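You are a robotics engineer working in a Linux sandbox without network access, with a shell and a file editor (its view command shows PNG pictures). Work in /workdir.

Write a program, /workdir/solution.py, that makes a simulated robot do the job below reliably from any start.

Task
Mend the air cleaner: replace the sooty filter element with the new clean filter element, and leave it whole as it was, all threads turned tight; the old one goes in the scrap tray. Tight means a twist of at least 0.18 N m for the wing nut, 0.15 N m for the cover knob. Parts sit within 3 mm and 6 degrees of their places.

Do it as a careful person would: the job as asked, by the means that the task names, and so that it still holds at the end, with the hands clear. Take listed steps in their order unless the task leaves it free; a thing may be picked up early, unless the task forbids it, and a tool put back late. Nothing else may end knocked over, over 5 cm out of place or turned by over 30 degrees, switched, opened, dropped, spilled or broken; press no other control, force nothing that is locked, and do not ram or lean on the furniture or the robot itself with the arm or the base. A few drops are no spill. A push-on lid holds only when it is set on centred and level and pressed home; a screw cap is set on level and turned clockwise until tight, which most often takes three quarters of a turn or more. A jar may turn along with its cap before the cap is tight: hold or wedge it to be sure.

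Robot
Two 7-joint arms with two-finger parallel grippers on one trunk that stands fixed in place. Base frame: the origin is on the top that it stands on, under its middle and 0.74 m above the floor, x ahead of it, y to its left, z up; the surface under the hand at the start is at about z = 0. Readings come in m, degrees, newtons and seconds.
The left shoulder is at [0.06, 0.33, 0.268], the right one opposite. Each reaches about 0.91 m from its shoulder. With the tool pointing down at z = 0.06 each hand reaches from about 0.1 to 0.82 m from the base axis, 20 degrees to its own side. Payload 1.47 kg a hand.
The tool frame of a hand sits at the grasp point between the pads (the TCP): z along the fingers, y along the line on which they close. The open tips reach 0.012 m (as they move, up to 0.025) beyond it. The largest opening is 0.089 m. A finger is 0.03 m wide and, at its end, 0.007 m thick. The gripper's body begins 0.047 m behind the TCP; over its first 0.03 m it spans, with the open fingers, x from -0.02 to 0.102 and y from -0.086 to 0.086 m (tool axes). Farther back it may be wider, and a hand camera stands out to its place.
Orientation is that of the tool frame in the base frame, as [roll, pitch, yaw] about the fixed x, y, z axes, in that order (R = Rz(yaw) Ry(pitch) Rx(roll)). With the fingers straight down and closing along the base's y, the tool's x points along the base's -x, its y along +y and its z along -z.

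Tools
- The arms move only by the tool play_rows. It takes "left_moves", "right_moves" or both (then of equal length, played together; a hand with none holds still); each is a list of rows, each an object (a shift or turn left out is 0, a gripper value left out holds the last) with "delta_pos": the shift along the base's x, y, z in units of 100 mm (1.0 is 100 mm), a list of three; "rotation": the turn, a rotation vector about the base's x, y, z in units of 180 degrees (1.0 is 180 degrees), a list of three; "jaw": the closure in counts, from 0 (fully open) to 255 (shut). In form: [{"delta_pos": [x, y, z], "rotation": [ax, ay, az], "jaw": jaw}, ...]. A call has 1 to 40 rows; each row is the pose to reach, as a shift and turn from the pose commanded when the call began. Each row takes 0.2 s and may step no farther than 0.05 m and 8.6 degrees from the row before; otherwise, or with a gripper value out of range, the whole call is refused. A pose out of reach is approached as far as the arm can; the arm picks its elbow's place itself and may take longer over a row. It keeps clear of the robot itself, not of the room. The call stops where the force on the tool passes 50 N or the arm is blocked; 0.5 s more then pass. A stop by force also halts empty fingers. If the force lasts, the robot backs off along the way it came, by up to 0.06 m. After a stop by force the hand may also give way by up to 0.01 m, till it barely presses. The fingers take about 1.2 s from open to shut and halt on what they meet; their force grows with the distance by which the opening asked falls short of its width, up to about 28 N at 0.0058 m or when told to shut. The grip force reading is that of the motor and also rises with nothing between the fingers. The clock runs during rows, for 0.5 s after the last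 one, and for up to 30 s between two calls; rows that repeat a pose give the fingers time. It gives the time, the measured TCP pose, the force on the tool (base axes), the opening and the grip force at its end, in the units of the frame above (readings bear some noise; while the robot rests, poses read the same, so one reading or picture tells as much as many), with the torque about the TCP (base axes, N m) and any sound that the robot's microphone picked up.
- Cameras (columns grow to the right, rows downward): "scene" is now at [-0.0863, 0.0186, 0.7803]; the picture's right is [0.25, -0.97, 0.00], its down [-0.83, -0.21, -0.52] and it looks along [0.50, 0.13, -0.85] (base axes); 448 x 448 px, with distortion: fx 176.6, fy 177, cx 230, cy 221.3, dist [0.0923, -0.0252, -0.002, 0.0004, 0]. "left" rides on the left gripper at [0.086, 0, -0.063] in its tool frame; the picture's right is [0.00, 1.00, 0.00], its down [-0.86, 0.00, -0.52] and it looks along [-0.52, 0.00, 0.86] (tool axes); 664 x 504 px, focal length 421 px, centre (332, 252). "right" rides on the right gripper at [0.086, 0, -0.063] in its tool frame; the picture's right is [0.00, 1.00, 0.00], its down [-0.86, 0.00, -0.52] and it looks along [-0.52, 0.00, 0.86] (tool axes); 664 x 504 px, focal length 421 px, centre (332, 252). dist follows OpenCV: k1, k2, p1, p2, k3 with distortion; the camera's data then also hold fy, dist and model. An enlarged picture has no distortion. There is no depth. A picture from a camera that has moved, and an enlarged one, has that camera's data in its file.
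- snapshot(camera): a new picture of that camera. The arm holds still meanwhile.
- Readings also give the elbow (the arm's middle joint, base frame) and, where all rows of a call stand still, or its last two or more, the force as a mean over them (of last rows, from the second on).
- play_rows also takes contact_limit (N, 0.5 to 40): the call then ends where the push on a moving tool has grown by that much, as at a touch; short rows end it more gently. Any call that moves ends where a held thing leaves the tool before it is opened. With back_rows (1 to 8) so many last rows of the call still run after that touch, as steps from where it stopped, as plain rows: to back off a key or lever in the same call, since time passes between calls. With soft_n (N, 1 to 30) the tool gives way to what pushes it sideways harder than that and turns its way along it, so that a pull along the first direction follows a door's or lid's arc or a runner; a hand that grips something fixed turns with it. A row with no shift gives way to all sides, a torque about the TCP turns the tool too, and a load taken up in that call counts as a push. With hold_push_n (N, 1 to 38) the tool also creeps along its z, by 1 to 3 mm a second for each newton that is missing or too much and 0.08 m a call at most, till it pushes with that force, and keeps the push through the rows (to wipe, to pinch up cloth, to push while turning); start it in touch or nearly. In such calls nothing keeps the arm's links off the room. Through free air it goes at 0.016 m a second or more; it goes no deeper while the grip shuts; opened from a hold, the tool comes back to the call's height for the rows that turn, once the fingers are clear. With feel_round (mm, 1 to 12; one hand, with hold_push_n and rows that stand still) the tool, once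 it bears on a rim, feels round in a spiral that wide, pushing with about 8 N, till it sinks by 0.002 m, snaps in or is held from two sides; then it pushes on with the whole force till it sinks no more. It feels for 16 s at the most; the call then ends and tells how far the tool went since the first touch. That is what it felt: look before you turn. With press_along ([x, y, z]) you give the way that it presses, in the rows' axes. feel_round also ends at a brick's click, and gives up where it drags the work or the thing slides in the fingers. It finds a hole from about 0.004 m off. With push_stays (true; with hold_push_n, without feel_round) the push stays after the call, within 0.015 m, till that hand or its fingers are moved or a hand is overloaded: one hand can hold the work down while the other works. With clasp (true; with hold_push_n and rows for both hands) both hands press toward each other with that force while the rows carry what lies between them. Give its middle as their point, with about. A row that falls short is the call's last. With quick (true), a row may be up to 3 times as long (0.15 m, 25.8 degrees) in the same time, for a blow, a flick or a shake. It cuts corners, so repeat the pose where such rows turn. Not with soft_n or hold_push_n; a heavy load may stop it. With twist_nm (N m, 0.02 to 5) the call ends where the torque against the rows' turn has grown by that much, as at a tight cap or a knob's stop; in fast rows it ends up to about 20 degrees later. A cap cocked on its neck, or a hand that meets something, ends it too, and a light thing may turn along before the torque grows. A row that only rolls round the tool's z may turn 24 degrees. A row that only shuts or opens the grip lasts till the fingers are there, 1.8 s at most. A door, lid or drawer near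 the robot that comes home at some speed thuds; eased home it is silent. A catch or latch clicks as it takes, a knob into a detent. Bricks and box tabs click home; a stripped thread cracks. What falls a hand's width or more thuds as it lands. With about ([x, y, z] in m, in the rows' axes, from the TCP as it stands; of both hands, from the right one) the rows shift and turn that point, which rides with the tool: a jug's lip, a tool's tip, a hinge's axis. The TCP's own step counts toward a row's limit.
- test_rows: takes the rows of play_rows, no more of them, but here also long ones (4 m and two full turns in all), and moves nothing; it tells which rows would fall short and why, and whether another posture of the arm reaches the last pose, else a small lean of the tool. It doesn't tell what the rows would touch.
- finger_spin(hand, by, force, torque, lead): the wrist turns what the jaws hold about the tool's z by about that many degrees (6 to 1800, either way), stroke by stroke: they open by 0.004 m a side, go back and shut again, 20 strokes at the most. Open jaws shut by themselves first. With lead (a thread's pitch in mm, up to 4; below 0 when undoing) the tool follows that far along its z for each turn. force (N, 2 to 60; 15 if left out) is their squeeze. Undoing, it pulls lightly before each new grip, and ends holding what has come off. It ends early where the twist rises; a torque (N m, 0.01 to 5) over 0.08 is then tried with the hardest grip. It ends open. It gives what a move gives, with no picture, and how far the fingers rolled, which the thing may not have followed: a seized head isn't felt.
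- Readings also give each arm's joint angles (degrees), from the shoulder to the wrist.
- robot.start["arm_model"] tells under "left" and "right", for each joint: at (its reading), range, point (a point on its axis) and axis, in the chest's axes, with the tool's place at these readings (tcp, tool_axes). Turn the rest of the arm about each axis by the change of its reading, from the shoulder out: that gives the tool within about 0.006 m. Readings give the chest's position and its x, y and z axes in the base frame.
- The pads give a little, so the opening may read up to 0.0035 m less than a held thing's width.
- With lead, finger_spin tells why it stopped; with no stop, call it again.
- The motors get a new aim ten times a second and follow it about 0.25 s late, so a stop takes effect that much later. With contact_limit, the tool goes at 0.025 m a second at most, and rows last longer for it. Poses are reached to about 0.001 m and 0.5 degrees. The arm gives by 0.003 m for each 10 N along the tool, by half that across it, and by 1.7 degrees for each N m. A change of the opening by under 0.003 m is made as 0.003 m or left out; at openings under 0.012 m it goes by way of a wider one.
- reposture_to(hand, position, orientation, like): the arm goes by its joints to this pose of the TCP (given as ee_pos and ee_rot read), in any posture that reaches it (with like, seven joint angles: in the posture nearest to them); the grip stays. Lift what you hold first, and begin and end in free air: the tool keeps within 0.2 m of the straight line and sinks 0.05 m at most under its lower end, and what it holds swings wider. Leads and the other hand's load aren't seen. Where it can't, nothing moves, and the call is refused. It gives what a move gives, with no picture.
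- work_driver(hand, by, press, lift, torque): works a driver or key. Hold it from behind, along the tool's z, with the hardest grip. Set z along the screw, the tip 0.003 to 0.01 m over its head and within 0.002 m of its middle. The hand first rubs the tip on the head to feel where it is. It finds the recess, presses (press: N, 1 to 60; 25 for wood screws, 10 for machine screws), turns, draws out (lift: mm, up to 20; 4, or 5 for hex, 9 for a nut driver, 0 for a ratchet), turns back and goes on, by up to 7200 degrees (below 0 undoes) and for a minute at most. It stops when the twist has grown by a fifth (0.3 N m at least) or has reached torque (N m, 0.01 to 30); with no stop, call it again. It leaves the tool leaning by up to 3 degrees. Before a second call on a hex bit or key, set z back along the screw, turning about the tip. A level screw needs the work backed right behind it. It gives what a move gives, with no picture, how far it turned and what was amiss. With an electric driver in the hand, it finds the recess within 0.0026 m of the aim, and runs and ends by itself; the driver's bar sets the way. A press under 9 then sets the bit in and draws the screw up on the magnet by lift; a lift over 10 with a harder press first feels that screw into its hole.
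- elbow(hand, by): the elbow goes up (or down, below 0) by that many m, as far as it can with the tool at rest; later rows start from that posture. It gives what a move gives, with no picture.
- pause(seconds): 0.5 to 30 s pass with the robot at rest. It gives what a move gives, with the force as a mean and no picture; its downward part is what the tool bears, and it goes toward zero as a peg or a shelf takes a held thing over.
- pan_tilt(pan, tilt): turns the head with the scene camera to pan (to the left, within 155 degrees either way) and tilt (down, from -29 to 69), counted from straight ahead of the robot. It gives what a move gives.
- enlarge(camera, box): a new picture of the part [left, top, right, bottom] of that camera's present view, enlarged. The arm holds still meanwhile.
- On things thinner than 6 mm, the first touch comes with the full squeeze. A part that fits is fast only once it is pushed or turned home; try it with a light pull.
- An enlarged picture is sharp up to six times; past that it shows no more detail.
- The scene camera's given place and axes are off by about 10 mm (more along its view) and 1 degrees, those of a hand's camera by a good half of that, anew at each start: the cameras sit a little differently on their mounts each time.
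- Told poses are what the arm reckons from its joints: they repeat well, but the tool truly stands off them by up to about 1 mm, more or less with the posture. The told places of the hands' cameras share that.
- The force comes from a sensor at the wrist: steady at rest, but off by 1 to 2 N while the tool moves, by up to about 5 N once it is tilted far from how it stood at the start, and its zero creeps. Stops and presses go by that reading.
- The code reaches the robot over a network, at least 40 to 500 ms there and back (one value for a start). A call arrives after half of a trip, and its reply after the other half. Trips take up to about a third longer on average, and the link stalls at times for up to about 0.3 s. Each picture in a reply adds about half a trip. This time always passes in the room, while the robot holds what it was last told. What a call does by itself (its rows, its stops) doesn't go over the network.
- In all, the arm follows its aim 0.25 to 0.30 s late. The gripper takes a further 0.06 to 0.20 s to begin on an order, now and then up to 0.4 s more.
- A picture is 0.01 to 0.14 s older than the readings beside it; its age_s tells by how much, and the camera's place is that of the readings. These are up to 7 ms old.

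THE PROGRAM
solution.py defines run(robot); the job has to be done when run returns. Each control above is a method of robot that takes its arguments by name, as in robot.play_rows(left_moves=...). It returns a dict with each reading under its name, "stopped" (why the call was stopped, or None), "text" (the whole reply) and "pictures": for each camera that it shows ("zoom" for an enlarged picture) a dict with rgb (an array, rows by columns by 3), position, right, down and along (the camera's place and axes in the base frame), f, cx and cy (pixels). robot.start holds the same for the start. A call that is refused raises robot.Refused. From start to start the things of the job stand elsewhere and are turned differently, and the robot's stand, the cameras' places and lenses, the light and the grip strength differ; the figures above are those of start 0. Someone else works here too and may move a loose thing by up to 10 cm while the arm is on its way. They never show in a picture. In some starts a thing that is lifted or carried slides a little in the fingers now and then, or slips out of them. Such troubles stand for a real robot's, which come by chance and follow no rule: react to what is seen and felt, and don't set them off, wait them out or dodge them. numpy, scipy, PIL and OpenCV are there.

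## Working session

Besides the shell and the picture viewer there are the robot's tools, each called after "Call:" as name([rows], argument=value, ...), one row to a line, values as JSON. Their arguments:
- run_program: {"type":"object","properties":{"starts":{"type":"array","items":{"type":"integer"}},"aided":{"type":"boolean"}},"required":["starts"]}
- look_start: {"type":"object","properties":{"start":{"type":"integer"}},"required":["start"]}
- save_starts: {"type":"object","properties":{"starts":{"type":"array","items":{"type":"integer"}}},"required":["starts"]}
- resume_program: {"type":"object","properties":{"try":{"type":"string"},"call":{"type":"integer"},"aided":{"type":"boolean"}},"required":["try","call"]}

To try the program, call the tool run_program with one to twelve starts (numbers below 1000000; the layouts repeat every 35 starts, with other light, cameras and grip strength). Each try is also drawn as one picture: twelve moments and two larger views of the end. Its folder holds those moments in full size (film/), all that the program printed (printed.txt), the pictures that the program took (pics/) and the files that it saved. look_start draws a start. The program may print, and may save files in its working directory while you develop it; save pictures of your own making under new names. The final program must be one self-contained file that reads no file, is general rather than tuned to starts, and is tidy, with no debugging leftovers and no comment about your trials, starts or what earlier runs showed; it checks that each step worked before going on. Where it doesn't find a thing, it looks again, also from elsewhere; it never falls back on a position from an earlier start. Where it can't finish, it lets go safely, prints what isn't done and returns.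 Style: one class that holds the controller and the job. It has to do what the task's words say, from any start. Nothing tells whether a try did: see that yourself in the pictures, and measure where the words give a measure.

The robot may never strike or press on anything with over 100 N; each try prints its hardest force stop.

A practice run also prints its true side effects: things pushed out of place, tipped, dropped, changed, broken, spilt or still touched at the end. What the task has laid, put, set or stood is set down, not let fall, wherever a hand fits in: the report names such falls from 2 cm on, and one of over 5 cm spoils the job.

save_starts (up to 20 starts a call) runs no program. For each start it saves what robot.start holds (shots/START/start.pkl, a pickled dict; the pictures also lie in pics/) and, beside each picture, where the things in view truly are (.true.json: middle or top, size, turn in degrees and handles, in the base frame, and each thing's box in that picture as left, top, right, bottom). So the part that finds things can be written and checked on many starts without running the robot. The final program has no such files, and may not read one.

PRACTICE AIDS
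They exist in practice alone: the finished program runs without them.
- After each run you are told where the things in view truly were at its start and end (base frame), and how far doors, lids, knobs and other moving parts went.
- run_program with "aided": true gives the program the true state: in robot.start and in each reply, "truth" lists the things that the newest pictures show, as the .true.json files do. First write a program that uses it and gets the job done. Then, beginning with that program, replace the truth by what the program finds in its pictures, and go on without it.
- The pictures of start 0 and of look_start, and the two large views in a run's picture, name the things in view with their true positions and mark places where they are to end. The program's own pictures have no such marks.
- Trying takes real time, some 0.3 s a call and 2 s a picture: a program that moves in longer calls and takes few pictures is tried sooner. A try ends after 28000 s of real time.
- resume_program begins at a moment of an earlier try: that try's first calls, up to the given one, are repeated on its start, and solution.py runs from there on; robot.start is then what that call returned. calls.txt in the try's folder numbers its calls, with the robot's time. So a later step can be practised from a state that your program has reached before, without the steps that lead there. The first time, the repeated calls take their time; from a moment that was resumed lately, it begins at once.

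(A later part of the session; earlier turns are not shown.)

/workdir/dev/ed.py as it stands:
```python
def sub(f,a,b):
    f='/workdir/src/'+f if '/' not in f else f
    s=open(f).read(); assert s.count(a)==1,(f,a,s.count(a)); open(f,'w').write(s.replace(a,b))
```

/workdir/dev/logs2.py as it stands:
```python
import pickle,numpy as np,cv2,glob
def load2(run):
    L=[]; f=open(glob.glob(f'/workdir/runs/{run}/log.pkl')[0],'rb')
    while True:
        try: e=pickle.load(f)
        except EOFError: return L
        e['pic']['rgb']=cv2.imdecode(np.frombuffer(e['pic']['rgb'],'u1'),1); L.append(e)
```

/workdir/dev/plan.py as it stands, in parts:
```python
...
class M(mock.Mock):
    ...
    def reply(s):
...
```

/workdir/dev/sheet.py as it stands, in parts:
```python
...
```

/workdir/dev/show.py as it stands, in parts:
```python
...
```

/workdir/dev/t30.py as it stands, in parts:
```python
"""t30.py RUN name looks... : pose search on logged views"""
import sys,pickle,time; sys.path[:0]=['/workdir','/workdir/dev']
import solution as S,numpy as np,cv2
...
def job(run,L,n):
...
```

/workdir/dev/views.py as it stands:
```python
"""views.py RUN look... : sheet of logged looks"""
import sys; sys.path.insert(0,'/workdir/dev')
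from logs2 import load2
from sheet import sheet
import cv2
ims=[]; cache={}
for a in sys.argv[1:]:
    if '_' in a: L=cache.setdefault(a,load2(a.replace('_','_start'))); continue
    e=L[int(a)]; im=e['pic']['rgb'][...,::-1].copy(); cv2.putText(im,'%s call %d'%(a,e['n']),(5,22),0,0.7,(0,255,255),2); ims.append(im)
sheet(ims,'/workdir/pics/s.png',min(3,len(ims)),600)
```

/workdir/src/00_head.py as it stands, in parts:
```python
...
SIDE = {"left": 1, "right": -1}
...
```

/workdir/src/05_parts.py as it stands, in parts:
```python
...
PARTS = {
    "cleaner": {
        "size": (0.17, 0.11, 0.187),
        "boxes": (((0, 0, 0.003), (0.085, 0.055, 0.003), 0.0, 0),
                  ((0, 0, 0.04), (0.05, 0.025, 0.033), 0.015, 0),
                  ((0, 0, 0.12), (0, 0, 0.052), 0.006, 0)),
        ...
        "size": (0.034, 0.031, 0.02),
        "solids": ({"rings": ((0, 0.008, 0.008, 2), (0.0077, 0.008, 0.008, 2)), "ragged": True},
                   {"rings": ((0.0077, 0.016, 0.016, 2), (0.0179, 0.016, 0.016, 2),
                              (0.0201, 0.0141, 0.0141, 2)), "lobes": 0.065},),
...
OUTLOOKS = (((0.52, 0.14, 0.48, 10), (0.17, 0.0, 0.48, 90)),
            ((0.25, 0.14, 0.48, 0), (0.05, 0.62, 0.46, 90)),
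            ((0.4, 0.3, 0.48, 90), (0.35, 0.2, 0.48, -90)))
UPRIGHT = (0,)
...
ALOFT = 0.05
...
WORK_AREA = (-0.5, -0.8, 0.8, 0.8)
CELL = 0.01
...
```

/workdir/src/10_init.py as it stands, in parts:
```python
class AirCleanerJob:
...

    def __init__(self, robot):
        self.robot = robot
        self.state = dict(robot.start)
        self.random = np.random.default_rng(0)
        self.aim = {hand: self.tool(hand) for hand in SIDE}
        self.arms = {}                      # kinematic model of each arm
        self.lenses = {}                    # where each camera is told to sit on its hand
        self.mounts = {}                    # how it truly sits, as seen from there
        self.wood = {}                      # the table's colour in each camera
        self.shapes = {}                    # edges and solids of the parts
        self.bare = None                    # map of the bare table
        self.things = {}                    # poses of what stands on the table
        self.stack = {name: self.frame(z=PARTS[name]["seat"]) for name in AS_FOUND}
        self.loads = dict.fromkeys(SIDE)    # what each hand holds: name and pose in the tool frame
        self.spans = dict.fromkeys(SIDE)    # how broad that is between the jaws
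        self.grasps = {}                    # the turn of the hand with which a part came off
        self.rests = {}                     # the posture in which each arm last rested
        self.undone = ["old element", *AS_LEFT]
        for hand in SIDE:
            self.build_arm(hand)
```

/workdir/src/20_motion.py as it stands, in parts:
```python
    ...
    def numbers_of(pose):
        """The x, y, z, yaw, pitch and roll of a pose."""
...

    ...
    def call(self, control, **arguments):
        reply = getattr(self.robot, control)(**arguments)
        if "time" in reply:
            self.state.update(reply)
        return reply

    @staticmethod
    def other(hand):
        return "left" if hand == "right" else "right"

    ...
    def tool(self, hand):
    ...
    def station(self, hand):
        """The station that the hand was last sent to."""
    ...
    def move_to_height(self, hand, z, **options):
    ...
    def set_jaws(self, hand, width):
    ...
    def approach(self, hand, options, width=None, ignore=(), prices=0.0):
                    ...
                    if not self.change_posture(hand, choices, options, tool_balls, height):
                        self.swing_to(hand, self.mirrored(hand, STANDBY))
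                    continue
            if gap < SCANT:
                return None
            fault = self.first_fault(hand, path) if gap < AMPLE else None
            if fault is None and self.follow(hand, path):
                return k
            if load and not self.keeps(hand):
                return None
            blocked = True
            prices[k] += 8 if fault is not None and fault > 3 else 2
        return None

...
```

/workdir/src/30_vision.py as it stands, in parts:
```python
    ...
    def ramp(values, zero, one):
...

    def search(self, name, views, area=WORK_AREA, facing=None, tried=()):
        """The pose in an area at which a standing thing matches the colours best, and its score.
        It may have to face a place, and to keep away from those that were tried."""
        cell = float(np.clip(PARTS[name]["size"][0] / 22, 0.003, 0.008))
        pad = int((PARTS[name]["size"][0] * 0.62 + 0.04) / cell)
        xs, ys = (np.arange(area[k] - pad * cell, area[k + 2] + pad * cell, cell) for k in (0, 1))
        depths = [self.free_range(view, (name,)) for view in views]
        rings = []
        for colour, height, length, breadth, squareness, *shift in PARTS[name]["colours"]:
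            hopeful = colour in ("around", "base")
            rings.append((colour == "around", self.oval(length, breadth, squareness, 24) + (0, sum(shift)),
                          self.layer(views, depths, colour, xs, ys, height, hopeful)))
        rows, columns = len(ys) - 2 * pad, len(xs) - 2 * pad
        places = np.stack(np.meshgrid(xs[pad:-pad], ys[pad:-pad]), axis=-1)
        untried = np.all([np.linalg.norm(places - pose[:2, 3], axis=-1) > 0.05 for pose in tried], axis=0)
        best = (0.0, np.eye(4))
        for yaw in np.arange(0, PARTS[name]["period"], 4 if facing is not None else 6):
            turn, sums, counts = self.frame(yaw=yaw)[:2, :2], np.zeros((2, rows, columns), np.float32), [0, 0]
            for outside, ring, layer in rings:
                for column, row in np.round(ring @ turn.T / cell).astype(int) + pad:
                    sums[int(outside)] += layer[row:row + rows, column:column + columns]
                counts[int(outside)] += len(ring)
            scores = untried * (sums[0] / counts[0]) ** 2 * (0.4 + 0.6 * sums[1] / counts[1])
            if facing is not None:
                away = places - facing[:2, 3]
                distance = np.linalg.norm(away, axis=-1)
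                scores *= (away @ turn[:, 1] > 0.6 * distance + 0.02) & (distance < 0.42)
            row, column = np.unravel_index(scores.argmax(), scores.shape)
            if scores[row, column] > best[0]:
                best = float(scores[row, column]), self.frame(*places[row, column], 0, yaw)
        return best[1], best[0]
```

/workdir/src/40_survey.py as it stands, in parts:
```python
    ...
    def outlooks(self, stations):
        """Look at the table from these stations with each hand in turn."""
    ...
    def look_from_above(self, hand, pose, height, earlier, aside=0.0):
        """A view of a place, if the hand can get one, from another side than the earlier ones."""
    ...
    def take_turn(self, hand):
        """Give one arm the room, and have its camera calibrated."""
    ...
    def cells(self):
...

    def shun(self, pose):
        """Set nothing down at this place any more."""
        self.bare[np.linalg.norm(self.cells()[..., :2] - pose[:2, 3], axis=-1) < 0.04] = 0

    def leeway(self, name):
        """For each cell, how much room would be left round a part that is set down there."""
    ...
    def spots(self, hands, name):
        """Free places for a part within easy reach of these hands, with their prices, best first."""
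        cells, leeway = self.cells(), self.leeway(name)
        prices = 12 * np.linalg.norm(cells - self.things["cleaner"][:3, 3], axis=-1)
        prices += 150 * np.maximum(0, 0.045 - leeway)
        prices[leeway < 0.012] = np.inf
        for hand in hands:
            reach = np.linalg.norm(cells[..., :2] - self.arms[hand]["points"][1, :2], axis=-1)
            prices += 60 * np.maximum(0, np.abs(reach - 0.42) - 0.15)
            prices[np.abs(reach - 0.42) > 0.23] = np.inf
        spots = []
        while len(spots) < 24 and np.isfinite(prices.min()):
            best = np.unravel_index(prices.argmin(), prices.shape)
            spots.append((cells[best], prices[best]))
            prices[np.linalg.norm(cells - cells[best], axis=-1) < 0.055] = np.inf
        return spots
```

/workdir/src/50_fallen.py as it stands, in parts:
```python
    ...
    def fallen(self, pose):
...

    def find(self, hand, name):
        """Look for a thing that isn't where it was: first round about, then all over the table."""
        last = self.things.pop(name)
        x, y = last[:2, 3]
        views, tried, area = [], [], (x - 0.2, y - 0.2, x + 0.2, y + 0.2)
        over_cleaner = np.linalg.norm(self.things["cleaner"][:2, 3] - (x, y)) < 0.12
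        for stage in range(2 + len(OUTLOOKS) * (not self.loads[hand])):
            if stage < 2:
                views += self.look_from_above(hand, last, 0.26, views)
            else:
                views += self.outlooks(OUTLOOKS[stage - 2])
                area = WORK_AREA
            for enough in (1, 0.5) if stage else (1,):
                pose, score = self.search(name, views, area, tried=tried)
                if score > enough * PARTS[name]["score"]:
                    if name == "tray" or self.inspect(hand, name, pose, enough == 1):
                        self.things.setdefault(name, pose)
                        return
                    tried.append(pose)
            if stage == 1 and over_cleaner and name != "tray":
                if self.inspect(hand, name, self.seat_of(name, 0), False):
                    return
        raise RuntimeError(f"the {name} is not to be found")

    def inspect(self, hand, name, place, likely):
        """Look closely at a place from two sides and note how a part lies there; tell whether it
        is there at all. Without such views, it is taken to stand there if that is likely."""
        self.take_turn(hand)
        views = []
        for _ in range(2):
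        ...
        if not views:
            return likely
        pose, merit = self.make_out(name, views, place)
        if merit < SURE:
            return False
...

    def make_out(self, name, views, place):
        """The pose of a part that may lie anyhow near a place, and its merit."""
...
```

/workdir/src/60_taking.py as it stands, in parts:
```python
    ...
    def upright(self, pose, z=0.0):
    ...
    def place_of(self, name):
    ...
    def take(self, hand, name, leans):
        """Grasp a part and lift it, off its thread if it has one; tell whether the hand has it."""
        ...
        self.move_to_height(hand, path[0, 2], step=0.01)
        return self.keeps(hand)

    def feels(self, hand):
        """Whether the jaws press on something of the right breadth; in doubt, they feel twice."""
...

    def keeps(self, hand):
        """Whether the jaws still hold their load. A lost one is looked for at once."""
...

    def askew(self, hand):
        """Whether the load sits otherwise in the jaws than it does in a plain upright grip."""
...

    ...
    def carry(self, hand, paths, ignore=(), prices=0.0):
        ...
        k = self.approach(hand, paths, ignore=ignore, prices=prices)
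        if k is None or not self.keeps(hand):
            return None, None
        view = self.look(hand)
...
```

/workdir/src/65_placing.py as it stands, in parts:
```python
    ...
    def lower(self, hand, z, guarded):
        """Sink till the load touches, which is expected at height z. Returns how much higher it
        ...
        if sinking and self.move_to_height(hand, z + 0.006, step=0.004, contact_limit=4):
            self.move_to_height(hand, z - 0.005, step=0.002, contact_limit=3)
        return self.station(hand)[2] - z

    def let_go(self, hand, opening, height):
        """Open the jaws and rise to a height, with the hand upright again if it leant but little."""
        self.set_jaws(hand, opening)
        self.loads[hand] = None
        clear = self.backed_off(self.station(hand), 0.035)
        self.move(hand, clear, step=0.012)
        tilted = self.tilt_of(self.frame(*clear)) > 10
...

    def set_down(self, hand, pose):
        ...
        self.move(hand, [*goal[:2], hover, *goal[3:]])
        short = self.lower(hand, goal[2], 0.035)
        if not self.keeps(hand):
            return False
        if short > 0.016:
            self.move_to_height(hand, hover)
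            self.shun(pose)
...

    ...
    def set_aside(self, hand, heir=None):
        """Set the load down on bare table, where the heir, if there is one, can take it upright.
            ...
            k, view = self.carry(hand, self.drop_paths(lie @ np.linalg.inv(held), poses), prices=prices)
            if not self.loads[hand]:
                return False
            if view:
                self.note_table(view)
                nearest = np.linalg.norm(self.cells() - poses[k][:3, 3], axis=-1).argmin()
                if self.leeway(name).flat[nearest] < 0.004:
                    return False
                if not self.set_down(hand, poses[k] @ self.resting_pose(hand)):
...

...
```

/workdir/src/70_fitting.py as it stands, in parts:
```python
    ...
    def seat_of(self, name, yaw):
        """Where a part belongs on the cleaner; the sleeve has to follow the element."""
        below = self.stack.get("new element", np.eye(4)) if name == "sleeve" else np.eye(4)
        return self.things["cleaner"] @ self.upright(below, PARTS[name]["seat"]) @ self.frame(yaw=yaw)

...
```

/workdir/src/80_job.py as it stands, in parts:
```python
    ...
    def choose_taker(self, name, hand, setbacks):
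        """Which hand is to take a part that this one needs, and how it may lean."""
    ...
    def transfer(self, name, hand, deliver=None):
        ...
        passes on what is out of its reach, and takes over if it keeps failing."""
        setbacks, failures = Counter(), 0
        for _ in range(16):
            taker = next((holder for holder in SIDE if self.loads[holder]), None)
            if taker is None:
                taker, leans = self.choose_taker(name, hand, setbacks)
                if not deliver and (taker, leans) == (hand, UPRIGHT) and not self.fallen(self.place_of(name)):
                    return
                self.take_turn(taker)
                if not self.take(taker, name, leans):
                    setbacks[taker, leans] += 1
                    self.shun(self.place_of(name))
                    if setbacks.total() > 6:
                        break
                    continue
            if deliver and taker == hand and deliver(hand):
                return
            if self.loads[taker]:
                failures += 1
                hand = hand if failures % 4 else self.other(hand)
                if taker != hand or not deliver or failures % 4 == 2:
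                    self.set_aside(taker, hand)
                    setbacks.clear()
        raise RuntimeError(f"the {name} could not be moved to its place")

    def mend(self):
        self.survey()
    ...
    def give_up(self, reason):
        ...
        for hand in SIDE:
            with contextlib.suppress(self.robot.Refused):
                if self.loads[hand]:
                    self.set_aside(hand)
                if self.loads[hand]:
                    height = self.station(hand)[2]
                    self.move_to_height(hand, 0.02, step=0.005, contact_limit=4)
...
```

```bash
cd /workdir; python3 dev/show.py 030_39 0 9999 '[A-Z]{4}|search|Error|Traceback' | grep -v TOUCH | cut -c1-220
```

```text
[377 700 8] LINE UP right nut (array([0.262, -0.149, 0.028, 42.95 , 0. , -0.]), 'span 0.0160 price 0.0 after 0')
[382 709 19] TAKE right nut True
[386 720 36] DROP nut -0.17999999999999972 -0.5299999999999998 0.14090700030326844 0
[393 730 45] FIND nut
[397 736 55] search nut 1 [-0.2608 -0.4999 0. 156.] 0.73 err [3.2 -4.9 7. -1.] tilt 96 0.1s
[404 746 73] MADE OUT nut [-0.2625 -0.4955 0.0075] yaw -23 tilt 96 merit 0.52 TRUE [-0.264, -0.495, 0.007] yaw -23.0 tilt 96
[404 746 73] FOUND nut [-0.266 -0.505 0.008 -22.542 12.79 -95.756]
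[410 757 87] LINE UP right nut (array([-0.268, -0.491, 0.032, 157.087, -12.79 , 5.756]), 'span 0.0191 price 12.5 after 54')
[415 766 96] TAKE right nut True
[426 791 138] FIND nut
[430 796 145] search nut 1 [0.3639 0.0496 0. 108.] 0.60 err [320.9 675.6 7. -22.] tilt 96 0.1s
[437 806 164] MADE OUT nut [0.3514 0.0531 0.0101] yaw 97 tilt 0 merit 0.18 TRUE [0.043, -0.626, 0.007] yaw 130.0 tilt 96
[441 817 172] search nut 2 [0.3609 -0.0014 0. 102.] 0.57 err [317.9 624.6 7. -28.] tilt 96 0.2s
[448 828 187] MADE OUT nut [0.3744 0.0121 0.0154] yaw -101 tilt 36 merit 0.21 TRUE [0.043, -0.626, 0.007] yaw 130.0 tilt 96
[448 828 187] search nut 2 [0.3579 -0.2774 0. 78.] 0.57 err [314.9 348.6 7. -52.] tilt 96 0.2s
[454 841 205] MADE OUT nut [0.3558 -0.2684 0.01] yaw 96 tilt 0 merit 0.22 TRUE [0.043, -0.626, 0.007] yaw 130.0 tilt 96
[470 876 246] search nut 6 [0.043 0.163 0. 90.] 0.77 err [0. 789. 7. -40.] tilt 96 1.8s
[481 896 268] MADE OUT nut [0.0484 0.1608 0.0104] yaw 50 tilt 0 merit 0.13 TRUE [0.043, -0.626, 0.007] yaw 130.0 tilt 96
[481 896 269] search nut 6 [-0.068 -0.122 0. 96.] 0.76 err [-111. 504. 7. -34.] tilt 96 1.4s
[495 938 317] MADE OUT nut [-0.0692 -0.124 0.01] yaw 88 tilt 0 merit 0.32 TRUE [0.043, -0.626, 0.007] yaw 130.0 tilt 96
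[511 974 359] search nut 10 [-0.008 0.115 0. 168.] 0.80 err [-51. 741. 7. 38.] tilt 96 2.6s
[518 994 381] MADE OUT nut [0.0032 0.1423 0.022] yaw -157 tilt 88 merit 0.24 TRUE [0.043, -0.626, 0.007] yaw 130.0 tilt 96
[518 994 384] search nut 10 [-0.077 -0.344 0. 78.] 0.79 err [-120. 282. 7. -52.] tilt 96 2.5s
[535 1034 425] MADE OUT nut [-0.0752 -0.3423 0.01] yaw 88 tilt 0 merit 0.27 TRUE [0.043, -0.626, 0.007] yaw 130.0 tilt 96
[551 1068 467] search nut 14 [0.043 -0.626 0. 126.] 0.87 err [0. 0. 7. -4.] tilt 96 3.4s
[558 1085 490] MADE OUT nut [0.0439 -0.6252 0.0075] yaw 130 tilt 96 merit 0.55 TRUE [0.043, -0.626, 0.007] yaw 130.0 tilt 96
[558 1085 490] FOUND nut [0.036 -0.631 0.009 129.914 13.068 96.627]
[564 1099 507] LINE UP right nut (array([0.05 , -0.63 , 0.032, -55.031, 16.737, -6.742]), 'span 0.0191 price 11.0 after 48')
[569 1108 517] TAKE right nut True
[573 1117 533] SET DOWN nut tilt 54 [0.266 -0.165 0.031 27.769 0.172 36.71]
[580 1128 545] SET DOWN -> True
[580 1128 545] FIND nut
[584 1133 551] search nut 1 [0.26 -0.1594 0. 168.] 0.69 err [-0. -1.4 0. -3.] 0.1s
[591 1143 565] MADE OUT nut [0.2587 -0.1582 0.0101] yaw 170 tilt 0 merit 0.70 TRUE [0.26, -0.158, 0.01] yaw 171.0 tilt 0
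[591 1143 565] FOUND nut [0.259 -0.158 0. 170.276 0. 0.]
[591 1143 565] UPRIGHT nut after 2
[596 1153 572] LINE UP right knob (array([0.23 , -0.059, 0.028, 149.59 , 0. , 0.]), 'span 0.0305 price 0.0 after 0')
[601 1161 579] TAKE right knob True
[604 1172 599] DROP knob -0.17999999999999972 -0.5299999999999998 0.14390700030326842 7
[611 1181 609] FIND knob
[615 1186 616] search knob 1 [-0.3555 -0.5255 0. 6.] 0.44 err [5.5 -3.5 20. -20.] tilt 128 0.1s
[618 1192 624] search knob 2 [-0.3555 -0.5255 0. 6.] 0.44 err [5.5 -3.5 20. -20.] tilt 128(old) 0.2s
[618 1192 624] search knob 2 [-0.3555 -0.5255 0. 6.] 0.44 err [5.5 -3.5 20. -20.] tilt 128(old) 0.2s
[625 1204 643] MADE OUT knob [-0.3644 -0.5271 0.0148] yaw -95 tilt 58 merit 0.36 TRUE [-0.361, -0.522, 0.002] yaw 146.0 tilt 128
[641 1236 678] search knob 6 [0.379 -0.479 0. 18.] 0.53 err [740. 43. 20. -8.] tilt 128(old) 1.5s
[648 1253 702] MADE OUT knob [0.4202 -0.4919 0.1194] yaw 100 tilt 88 merit 0.38 None
[648 1253 703] search knob 6 [-0.179 0.487 0. 0.] 0.53 err [182. 1009. 20. -26.] tilt 128(old) 1.3s
[664 1295 750] search knob 10 [-0.26 0.508 0. 12.] 0.46 err [101. 1030. 20. -14.] tilt 128 2.6s
[664 1295 759] FOUND knob [-0.26 0.508 0. 12. 0. 0.]
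[664 1295 759] UPRIGHT knob after 0
[669 1319 787] LINE UP right plate (array([0.008, 0.15 , 0.03 , 1.54 , 0. , -0.]), 'span 0.0240 price 0.0 after 0')
[674 1328 799] TAKE right plate True
[675 1334 819] DROP plate -0.17999999999999972 -0.5299999999999998 0.11090700030326843 None
[682 1351 839] FIND plate
[686 1355 845] search plate 1 [0.0079 0.1499 0. 42.] 0.75 err [-0.1 -1.1 0. -4.] 0.1s
[695 1367 867] MADE OUT plate [0.0071 0.1493 0.0069] yaw 46 tilt 0 merit 1.05 TRUE [0.008, 0.151, 0.007] yaw -134.0 tilt 0
[695 1367 867] FOUND plate [0.007 0.149 0. 46.07 0. 0.]
[695 1367 867] UPRIGHT plate after 0
[702 1384 887] LINE UP right cover (array([0.159, 0.079, 0.092, 89.597, 0. , 0.]), 'span 0.0530 price 0.0 after 0')
[707 1394 901] TAKE right cover True
[711 1404 918] DROP cover -0.17999999999999972 -0.5299999999999998 0.10090700030326843 4
[718 1414 929] FIND cover
[723 1419 937] search cover 1 [-0.2491 -0.4071 0. 96.] 0.21 err [11.9 -63.1 2. 59.] tilt 91 0.1s
[726 1425 943] search cover 2 [-0.2491 -0.4071 0. 96.] 0.20 err [11.9 -63.1 2. 59.] tilt 91 0.1s
[726 1425 943] search cover 2 [-0.2491 -0.4071 0. 96.] 0.20 err [11.9 -63.1 2. 59.] tilt 91 0.1s
[742 1459 986] search cover 6 [-0.2491 -0.3473 0. 66.] 0.30 err [11.9 -3.3 2. 29.] tilt 91 1.1s
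[742 1459 987] search cover 6 [-0.2491 -0.3473 0. 66.] 0.30 err [11.9 -3.3 2. 29.] tilt 91 1.1s
[751 1479 1017] MADE OUT cover [-0.2602 -0.3444 0.0392] yaw -143 tilt 91 merit 0.72 TRUE [-0.261, -0.344, 0.039] yaw -143.0 tilt 91
[751 1479 1017] FOUND cover [-0.287 -0.309 0.04 -143.167 -4.349 -90.534]
[758 1493 1040] LINE UP right cover (array([-0.237, -0.391, 0.057, -29.626, 40.088, 34.458]), 'span 0.0533 price 5.7 after 0')
[763 1503 1052] TAKE right cover True
[769 1525 1100] SET DOWN cover tilt 0 [-0.19 -0.465 0.096 -14.463 -45.381 -0.382]
[776 1538 1120] SET DOWN -> True
[778 1539 1122] UPRIGHT cover after 1
```

```bash
cd /workdir; python3 dev/show.py 030_39 409 430 | cut -c1-220; python3 dev/show.py 030_39 0 9999 ' look ' | awk '{print $1,$5}' | tr '\n' ' '
```

```text
[410 757 85] look 4 right [-0.2683 -0.4917 0.1118 157.4 -12.7 6.]
[410 757 86] measure nut shift [-0.5 0.3 0. -0.4 0. 0.] merit 0.56 err [1.3 -0. 15.5 0.1] tilt 96 0.4s
[410 757 87] LINE UP right nut (array([-0.268, -0.491, 0.032, 157.087, -12.79 , 5.756]), 'span 0.0191 price 12.5 after 54')
[411 759 88] play r 1 [-0.2681 -0.4911 0.112 157.1] w 0.0351 0.2 F [-0.2 0.6 -0.7] Tz 0.02
[412 760 89] play r 1 [-0.2664 -0.4866 0.0763 157.1] w 0.0351 0.0 F [0. 0.7 -0.7] Tz 0.03
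[413 762 91] play r 9 {'cl': 6} [-0.2679 -0.4906 0.031 157.1] w 0.0351 0.1 F [-0.2 0.5 -1.3] Tz 0.03
[414 764 93] play r 1 [-0.2681 -0.4907 0.031 157.] w 0.0168 28.1 F [-0.3 0.6 -1.] Tz 0.03
[415 766 96] play r 8 [-0.2677 -0.4907 0.1116 157.] w 0.0168 27.5 F [-0.1 0.4 -1.] Tz 0.02
[415 766 96] TAKE right nut True
[416 778 119] play r 7 [-0.2672 -0.4906 0.3704 157.2] w 0.0168 27.9 F [-0.4 0.7 -0.8] Tz 0.03
[417 779 122] play r 2 [-0.2679 -0.4911 0.3699 156.8] w 0.0168 28.0 F [-0.4 0.5 -1.] Tz 0.0
[418 780 124] repo r 0 [-0.0722 -0.5471 0.4 -151.8] w 0.0 20.1 F [7.7 0.9 4.4] Tz 0.09 heard: thud | stopped : the held thing left the tool
[419 783 128] repo r 0 [0.2666 -0.136 0.3695 -11.3] w 0.0 20.6 F [-0.3 0. -0.9] Tz 0.03
[420 783 129] test every row is in reach
[421 785 131] play r 4 [0.2669 -0.1371 0.242 -11.3] w 0.0 19.9 F [-0.8 0.1 -0.8] Tz 0.09
[421 785 131] approach right 44 -> 35 31.8s
[424 789 135] play r 1 [0.2669 -0.1371 0.2424 -11.3] w 0.0349 0.1 F [-0.6 0. -0.8] Tz 0.08
[425 790 137] play r 3 [0.2773 -0.1193 0.2712 -11.2] w 0.0349 0.2 F [-0.4 -0.5 -0.8] Tz 0.06
[426 791 138] play r 1 [0.2769 -0.1196 0.2826 -11.3] w 0.0349 0.0 F [-0.5 0.2 -0.9] Tz 0.04
[426 791 138] FIND nut
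[427 794 141] play r 8 [0.2946 -0.1433 0.283 -0.1] w 0.0349 0.0 F [-0.5 0.5 -0.6] Tz 0.01
[428 794 142] play r 1 [0.2939 -0.1435 0.2604 -0.2] w 0.0349 0.1 F [-0.5 0.6 -0.7] Tz 0.01
[428 794 142] approach right 48 -> 0 4.3s
[430 796 145] look 5 right [0.2939 -0.1438 0.2605 -0.2 0. -0.2]
[430 796 145] search nut 1 [0.3639 0.0496 0. 108.] 0.60 err [320.9 675.6 7. -22.] tilt 96 0.1s
[377 0 [397 1 [401 2 [404 3 [410 4 [430 5 [434 6 [437 7 [441 8 [445 9 [448 10 [451 11 [454 12 [460 13 [463 14 [467 15 [470 16 [475 17 [481 18 [488 19 [495 20 [501 21 [504 22 [508 23 [511 24 [515 25 [518 26 [529 27 [535 28 [541 29 [544 30 [548 31 [551 32 [555 33 [558 34 [564 35 [573 36 [584 37 [588 38 [591 39 [596 40 [615 41 [618 42 [622 43 [625 44 [631 45 [634 46 [638 47 [641 48 [645 49 [648 50 [654 51 [657 52 [661 53 [664 54 [669 55 [686 56 [690 57 [695 58 [702 59 [723 60 [726 61 [732 62 [735 63 [739 64 [742 65 [746 66 [751 67 [758 68 [769 69 [778 70 
```

```bash
cd /workdir; python3 dev/views.py 030_39 1 3 36 41 43 44 60 66 67
```

```text
(no output)
```

View /workdir/pics/s.png

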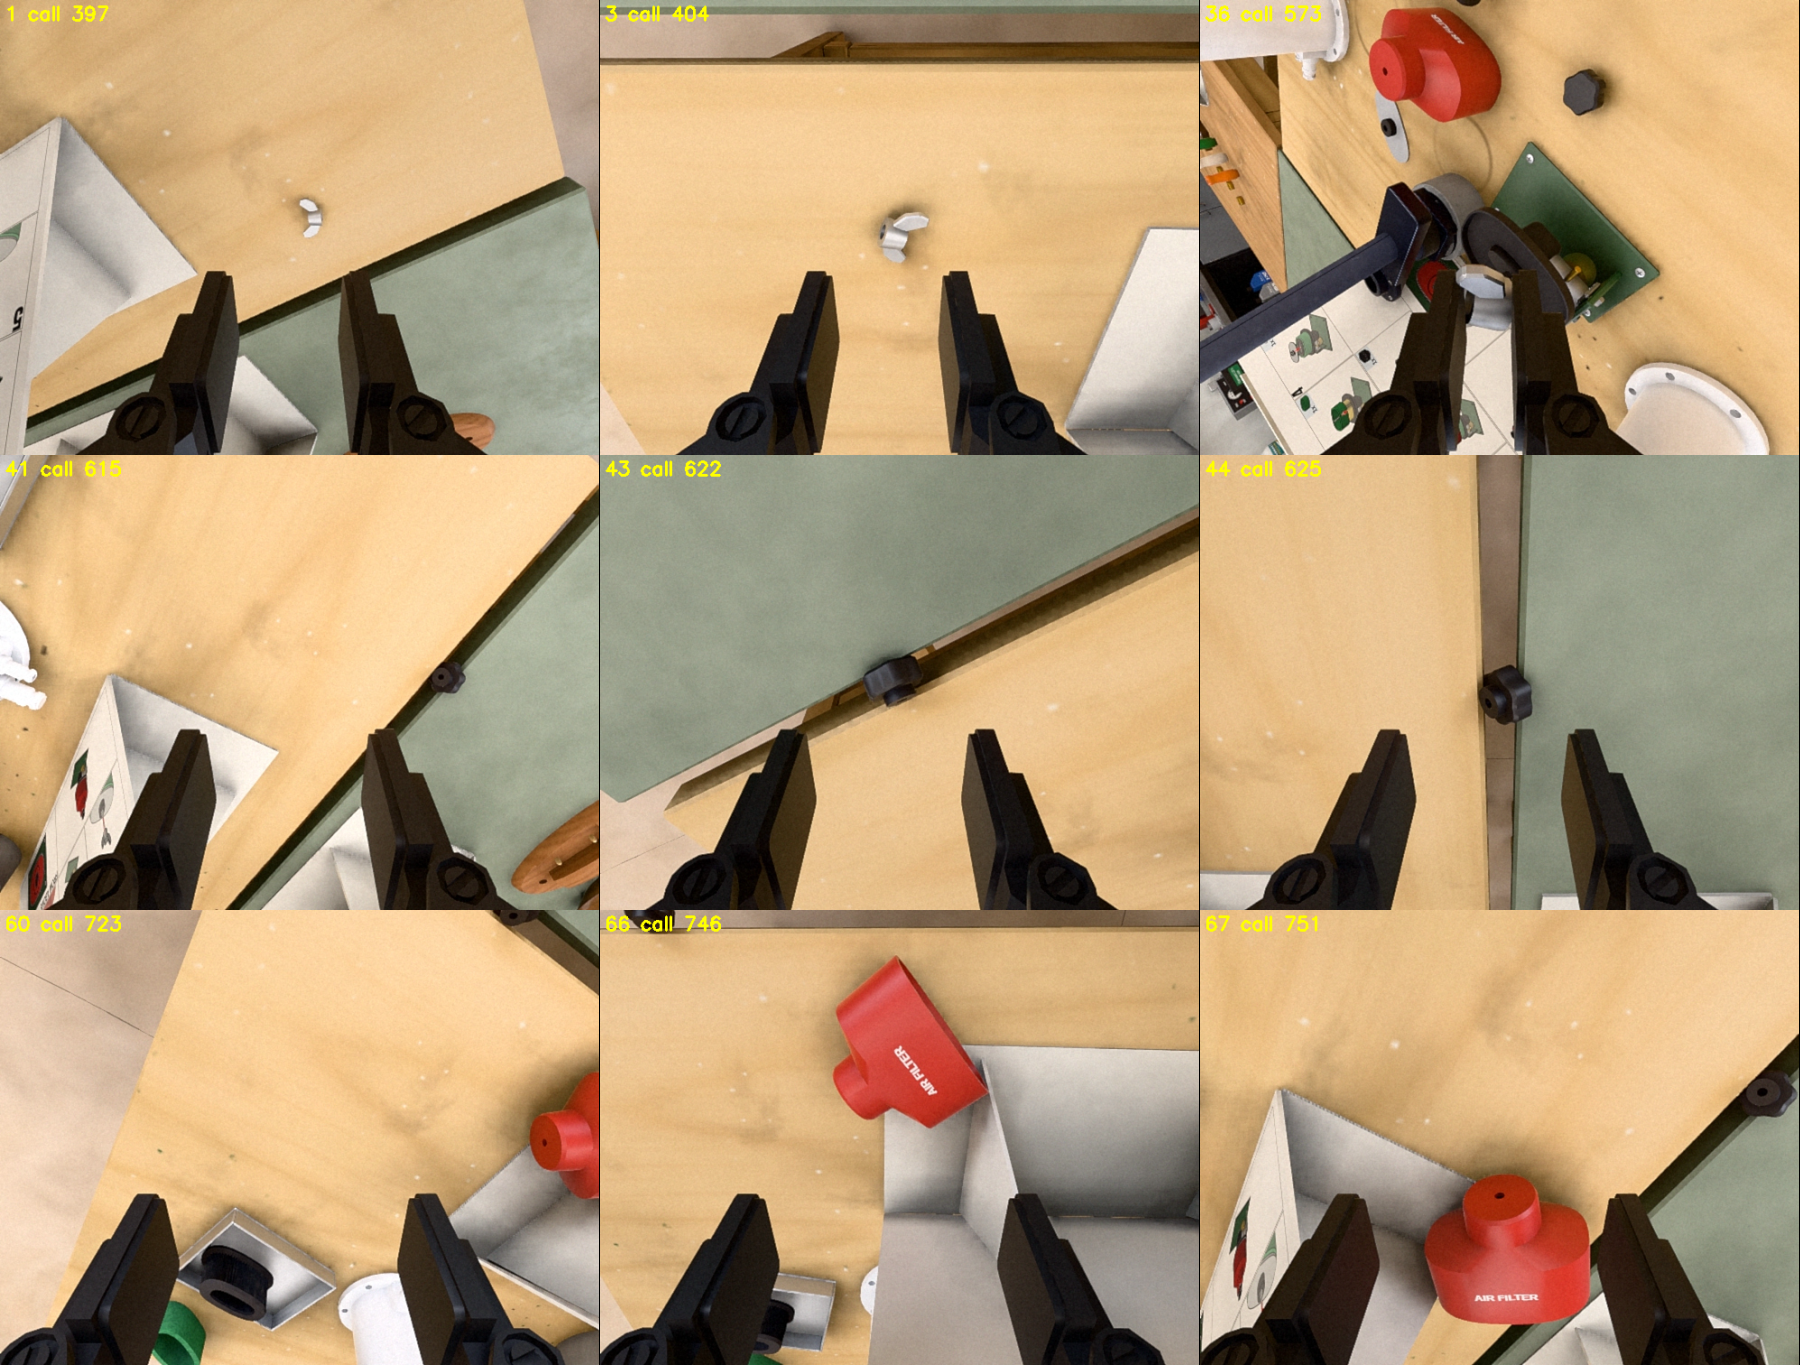

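```bash
cd /workdir; cat > /tmp/e6.py <<'EOF'
import sys; sys.path.insert(0,'/workdir/dev')
from ed import sub
sub('10_init.py','''    def __init__(self, robot):''','''    class Slipped(Exception):
        """A load has left the jaws."""

    def __init__(self, robot):''')
M='20_motion.py'
sub(M,'''            self.state.update(reply)
        return reply
''','''            self.state.update(reply)
        if "left the tool" in (reply.get("stopped") or ""):
            self.check_load()
        return reply
''')
sub(M,'''            if load and not self.keeps(hand):
                return None
''','')
T='60_taking.py'
sub(T,'''        return self.keeps(hand)

''','''        self.check_load()
        return True

''')
s=open('/workdir/src/'+T).read()
a=s.index('    def keeps(self'); b=s.index('    def askew(self')
s=s[:a]+'''    def holder(self):
        return next((hand for hand in SIDE if self.loads[hand]), None)

    def check_load(self):
        if self.holder() and not self.feels(self.holder()):
            raise self.Slipped

'''+s[b:]
open('/workdir/src/'+T,'w').write(s)
sub(T,'''        if k is None or not self.keeps(hand):
''','''        self.check_load()
        if k is None:
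''')
P='65_placing.py'
sub(P,'''        self.set_jaws(hand, opening)
        self.loads[hand] = None
''','''        self.loads[hand] = None
        self.set_jaws(hand, opening)
''')
sub(P,'''            self.move_to_height(hand, z - 0.005, step=0.002, contact_limit=3)
''','''            self.move_to_height(hand, z - 0.005, step=0.002, contact_limit=3)
        self.check_load()
''')
sub(P,'''        short = self.lower(hand, goal[2], 0.035)
        if not self.keeps(hand):
            return False
        if short > 0.016:
''','''        if self.lower(hand, goal[2], 0.035) > 0.016:
''')
sub(P,'''            if not self.loads[hand]:
                return False
''','')
sub('70_fitting.py','''        if not self.keeps(hand):
            return False
''','')
J='80_job.py'
s=open('/workdir/src/'+J).read()
a=s.index('        setbacks, failures = Counter(), 0'); b=s.index('        raise RuntimeError(f"the {name} could not be moved')
s=s[:a]+'''        setbacks, failures = Counter(), 0
        for _ in range(18):
            try:
                if not self.holder():
                    taker, leans = self.choose_taker(name, hand, setbacks)
                    if not (deliver or self.fallen(self.place_of(name)) or (taker, leans) != (hand, UPRIGHT)):
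                        return
                    self.take_turn(taker)
                    if not self.take(taker, name, leans):
                        setbacks[taker, leans] += 1
                        self.shun(self.place_of(name))
                        if setbacks.total() > 6:
                            break
                        continue
                if deliver and self.loads[hand] and deliver(hand):
                    return
                if self.holder():
                    failures += 1
                    hand = hand if failures % 4 else self.other(hand)
                    if not (deliver and self.loads[hand]) or failures % 4 == 2:
                        self.set_aside(self.holder(), hand)
                        setbacks.clear()
            except self.Slipped:
                self.find_slipped(self.holder())
'''+s[b:]
open('/workdir/src/'+J,'w').write(s)
sub(J,'''            with contextlib.suppress(self.robot.Refused):
                if self.loads[hand]:
                    self.set_aside(hand)
                if self.loads[hand]:
''','''            with contextlib.suppress(self.robot.Refused, self.Slipped, RuntimeError):
                if self.loads[hand]:
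                    self.set_aside(hand)
            with contextlib.suppress(self.robot.Refused, self.Slipped):
                if self.loads[hand]:
''')
V='30_vision.py'
sub(V,'''    def search(self, name, views, area=WORK_AREA, facing=None, tried=()):
        """The pose in an area at which a standing thing matches the colours best, and its score.
        It may have to face a place, and to keep away from those that were tried."""
''','''    def search(self, name, views, area=WORK_AREA, facing=None, odds=None):
        """The pose in an area at which a standing thing matches the colours best, and its score.
        It may have to face a place, and a map of the table may weight the score."""
''')
sub(V,'''        untried = np.all([np.linalg.norm(places - pose[:2, 3], axis=-1) > 0.05 for pose in tried], axis=0)
''','''        squares = ((places - WORK_AREA[:2]) / CELL).astype(np.float32)
        weights = 1 if odds is None else cv2.remap(odds, squares, None, cv2.INTER_LINEAR)
''')
sub(V,'scores = untried * (sums','scores = weights * (sums')
F='50_fallen.py'
s=open('/workdir/src/'+F).read()
a=s.index('    def find(self'); b=s.index('        pose, merit = self.make_out(')
s=s[:a]+'''    def find_slipped(self, hand):
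        name, held = self.loads[hand]
        self.aim[hand] = self.tool(hand)
        self.things[name] = self.upright(self.aim[hand] @ held)
        self.let_go(hand, self.spans[hand] + 0.016, self.station(hand)[2] + 0.04)
        self.find(hand, name)

    def find(self, hand, name):
        """Look for a thing that isn't where it was: first round about, then all over the table.
        It is likelier to lie near its last place, and where the table was bare."""
        last = self.things.pop(name)
        x, y = last[:2, 3]
        views, area = [], (x - 0.3, y - 0.3, x + 0.3, y + 0.3)
        odds = 0.7 + 0.3 * self.ramp(self.leeway(name) + PARTS[name]["size"][0] / 2, 0, 0.015)
        odds *= 1 - 0.25 * self.ramp(self.distances(last), 0.1, 0.5)
        over_cleaner = name != "tray" and np.linalg.norm(self.things["cleaner"][:2, 3] - (x, y)) < 0.12
        for stage in range(2 + len(OUTLOOKS) * (not self.holder())):
            if stage < 2:
                views += self.look_from_above(hand, last, 0.26 + 0.12 * stage, views)
            else:
                views += self.outlooks(OUTLOOKS[stage - 2])
                area = WORK_AREA
            for enough in (0.9, 0.4) if stage else (0.9,):
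                pose, score = self.search(name, views, area, odds=odds)
                if score > enough * PARTS[name]["score"]:
                    if name == "tray":
                        self.things[name] = pose
                    if name == "tray" or self.inspect(hand, name, pose):
                        return
                    odds *= self.distances(pose) > 0.04
            if over_cleaner and not stage and self.inspect(hand, name, self.seat_of(name, 0)):
                return
        raise RuntimeError(f"the {name} is not to be found")

    def inspect(self, hand, name, place):
        """Look closely at a place from two sides and note how a part lies there; tell whether it
        is there at all."""
        height = max(0.09 + 0.7 * PARTS[name]["size"][0], 0.25 * (place[2, 3] > ALOFT))
        for looker in (hand, self.other(hand)):
            self.take_turn(looker)
            if views := self.look_from_above(looker, place, height, []):
                break
        else:
            return False
        views += self.look_from_above(looker, place, height, views)
'''+s[b:]
open('/workdir/src/'+F,'w').write(s)
sub('40_survey.py','''    def shun(self, pose):
        """Set nothing down at this place any more."""
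        self.bare[np.linalg.norm(self.cells()[..., :2] - pose[:2, 3], axis=-1) < 0.04] = 0
''','''    def distances(self, pose):
        return np.linalg.norm(self.cells()[..., :2] - pose[:2, 3], axis=-1)

    def shun(self, pose):
        """Set nothing down at this place any more."""
        self.bare[self.distances(pose) < 0.04] = 0
''')
sub('40_survey.py','prices = 12 * np.linalg.norm(cells - self.things["cleaner"][:3, 3], axis=-1)','prices = 12 * self.distances(self.things["cleaner"])')
sub(P,'''                nearest = np.linalg.norm(self.cells() - poses[k][:3, 3], axis=-1).argmin()
                if self.leeway(name).flat[nearest] < 0.004:
''','''                if self.leeway(name).flat[self.distances(poses[k]).argmin()] < 0.004:
''')
sub('70_fitting.py','''        return self.things["cleaner"] @ self.upright(below''','''        return self.things["cleaner"] @ self.upright(below''')
sub('05_parts.py','''{"rings": ((0, 0.008, 0.008, 2), (0.0077, 0.008, 0.008, 2)), "ragged": True},
''','''{"rings": ((0, 0.008, 0.008, 2),), "hole": (0.003, 0.003, 2)},
                   {"rings": ((0.001, 0.008, 0.008, 2), (0.0077, 0.008, 0.008, 2)), "ragged": True},
''')
EOF
python3 /tmp/e6.py; dev/build.sh; python3 dev/t30.py 030_39 knob 43 44 2>&1 | head -12; cp pics/s.png pics/s1.png;  python3 dev/t30.py 030_39 nut 2 3 | head -20;  python3 - <<'EOF'
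import cv2,numpy as np
a=cv2.imread('/workdir/pics/s1.png'); b=cv2.imread('/workdir/pics/s.png'); cv2.imwrite('/workdir/pics/s2.png',np.hstack([a[:,:380],a[:,500:880],b[:,:380],b[:,500:880]]))
EOF
```

```text
[{'name': 'cover knob', 'centre': [-0.361, -0.522, 0.002], 'size': [0.034, 0.031, 0.018], 'yaw': 146.0, 'tilt': 128, 'foot_top_z': [-0.02, 0.025]}]
search [-0.363 -0.53   0.    12.     0.     0.   ] 0.3742885887622833
   [-0.363 -0.53   0.    12.     0.     0.   ] tilt 0 -> [-0.3641 -0.5277  0.0045] tilt 0 low -0.0055 merit 0.28 0.7s
   [ -0.357  -0.523   0.014  97.478   2.601 -95.304] tilt 95 -> [-0.367  -0.5273  0.0109] tilt 99 low -0.0059 merit 0.34 0.6s
   [ -0.373  -0.521   0.005  97.299 -31.534  49.707] tilt 57 -> [-0.3652 -0.525   0.009 ] tilt 57 low -0.0056 merit 0.33 0.6s
   [  -0.371   -0.526    0.02   -61.81   -13.182 -151.791] tilt 149 -> [-0.365  -0.5256  0.0079] tilt 146 low -0.0083 merit 0.37 0.6s
   [  -0.373   -0.529    0.003 -133.345  -47.745  -13.758] tilt 49 -> [-0.3648 -0.5268  0.0093] tilt 46 low -0.0038 merit 0.24 0.5s
   [ -0.355  -0.525   0.005  78.263   4.769 -62.921] tilt 63 -> [-0.3612 -0.5205  0.0087] tilt 62 low -0.0065 merit 0.33 0.5s
[  -0.3706   -0.5254    0.0245  -60.7566  -19.3166 -151.1084] 0.37083333333333335 4.8744940757751465
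24 1.6s
[ -0.352  -0.524   0.029 178.304 -55.715   5.96 ] span 0.0320 price 12.7 after 54
[ -0.362  -0.532   0.035 -14.945  27.279  14.963] span 0.0320 price 13.2 after 60
[{'name': 'wing nut', 'centre': [-0.264, -0.495, 0.007], 'size': [0.04, 0.017, 0.02], 'yaw': -23.0, 'tilt': 96, 'foot_top_z': [-0.007, 0.021]}]
search [ -0.266  -0.497   0.    144.      0.      0.   ] 0.8056316375732422
   [ -0.266  -0.497   0.    144.      0.      0.   ] tilt 0 -> [-0.2623 -0.4986  0.0078] tilt 0 low -0.0022 merit 0.23 1.4s
   [ -0.265  -0.504   0.008 160.337 -15.908  93.245] tilt 93 -> [-0.2625 -0.4955  0.0075] tilt 95 low 0.0001 merit 0.52 0.4s
   [-0.268 -0.497  0.006  2.914 48.422 10.635] tilt 49 -> [-0.262  -0.5004  0.0124] tilt 54 low -0.0002 merit 0.32 0.3s
   [ -0.261  -0.503   0.011 -75.847 -65.19   22.176] tilt 67 -> [-0.2638 -0.4962  0.0136] tilt 69 low -0.0036 merit 0.18 0.4s
   [  -0.266   -0.503    0.015  -31.667   11.201 -131.586] tilt 131 -> [-0.2643 -0.4964  0.0075] tilt 130 low -0.0037 merit 0.26 0.5s
   [ -0.226  -0.457   0.044  99.032 -53.942 -77.614] tilt 83 -> [-0.2351 -0.4609  0.0447] tilt 84 low 0.0283 merit 0.15 0.3s
[ -0.2661  -0.5047   0.0084 157.5427 -12.8169  95.3367] 0.5242718446601942 4.647684812545776
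11 0.4s
[ -0.274  -0.489   0.032 161.99   31.981   6.138] span 0.0191 price 10.5 after 42
[ -0.269  -0.491   0.032 -19.669 -17.056  -5.443] span 0.0191 price 11.0 after 48
[ -0.265  -0.493   0.031 -21.077  -2.12   -5.207] span 0.0191 price 11.6 after 54
[ -0.264  -0.493   0.031 153.918 -42.652   7.083] span 0.0191 price 14.0 after 54
```

View /workdir/pics/s2.png

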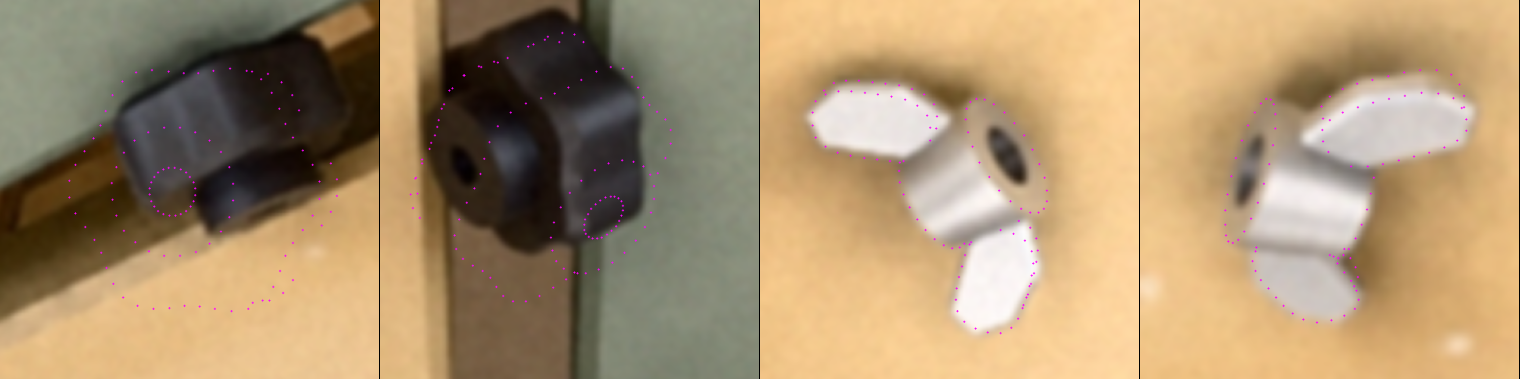

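```bash
cd /workdir; cat > /tmp/v.py <<'EOF'
import sys; sys.path[:0]=['/workdir','/workdir/dev']
from t30 import *
for run,cases in (('027_start39',((18,'knob'),(21,'cover'),(24,'nut'),(27,'plate'),(36,'sleeve'),(43,'new element'))),('025_start57',((14,'knob'),(17,'cover'),(20,'nut'),(23,'plate'),(26,'sleeve')))):
    L=load2(run)
    for n,name in cases:
        j=job(run,L,n); j.things.pop(name,None); v=views(j,L,[n]); p,m=j.make_out(name,v,j.seat_of(name,0)); print(run,n,name,'%.2f'%m,j.numbers_of(np.linalg.inv(j.things['cleaner'])@p).round(3))
EOF
python3 /tmp/v.py
```

```text
027_start39 18 knob 0.26 [  0.013   0.006   0.166 -22.73    0.      0.   ]
027_start39 21 cover 0.28 [ 0.005 -0.008  0.071  2.761  0.     0.   ]
027_start39 24 nut 0.26 [ -0.004  -0.012   0.14  -45.002   0.      0.   ]
027_start39 27 plate 0.58 [ 0.007 -0.001  0.133 -0.13   0.     0.   ]
027_start39 36 sleeve 0.47 [0.009 0.01  0.081 2.606 0.    0.   ]
027_start39 43 new element 0.34 [  0.061  -0.046   0.092 -49.371 -31.869  12.384]
025_start57 14 knob 0.27 [  0.028  -0.023   0.12   18.107 -38.295 106.333]
025_start57 17 cover 0.46 [  0.065   0.175   0.037 167.082 -10.08  -72.277]
025_start57 20 nut 0.38 [  0.005  -0.018   0.153   0.082 -14.045  98.91 ]
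025_start57 23 plate 0.54 [-0.007  0.     0.133 -0.051  0.     0.   ]
025_start57 26 sleeve 0.50 [ -0.047  -0.003   0.077  12.265  68.365 172.324]
```

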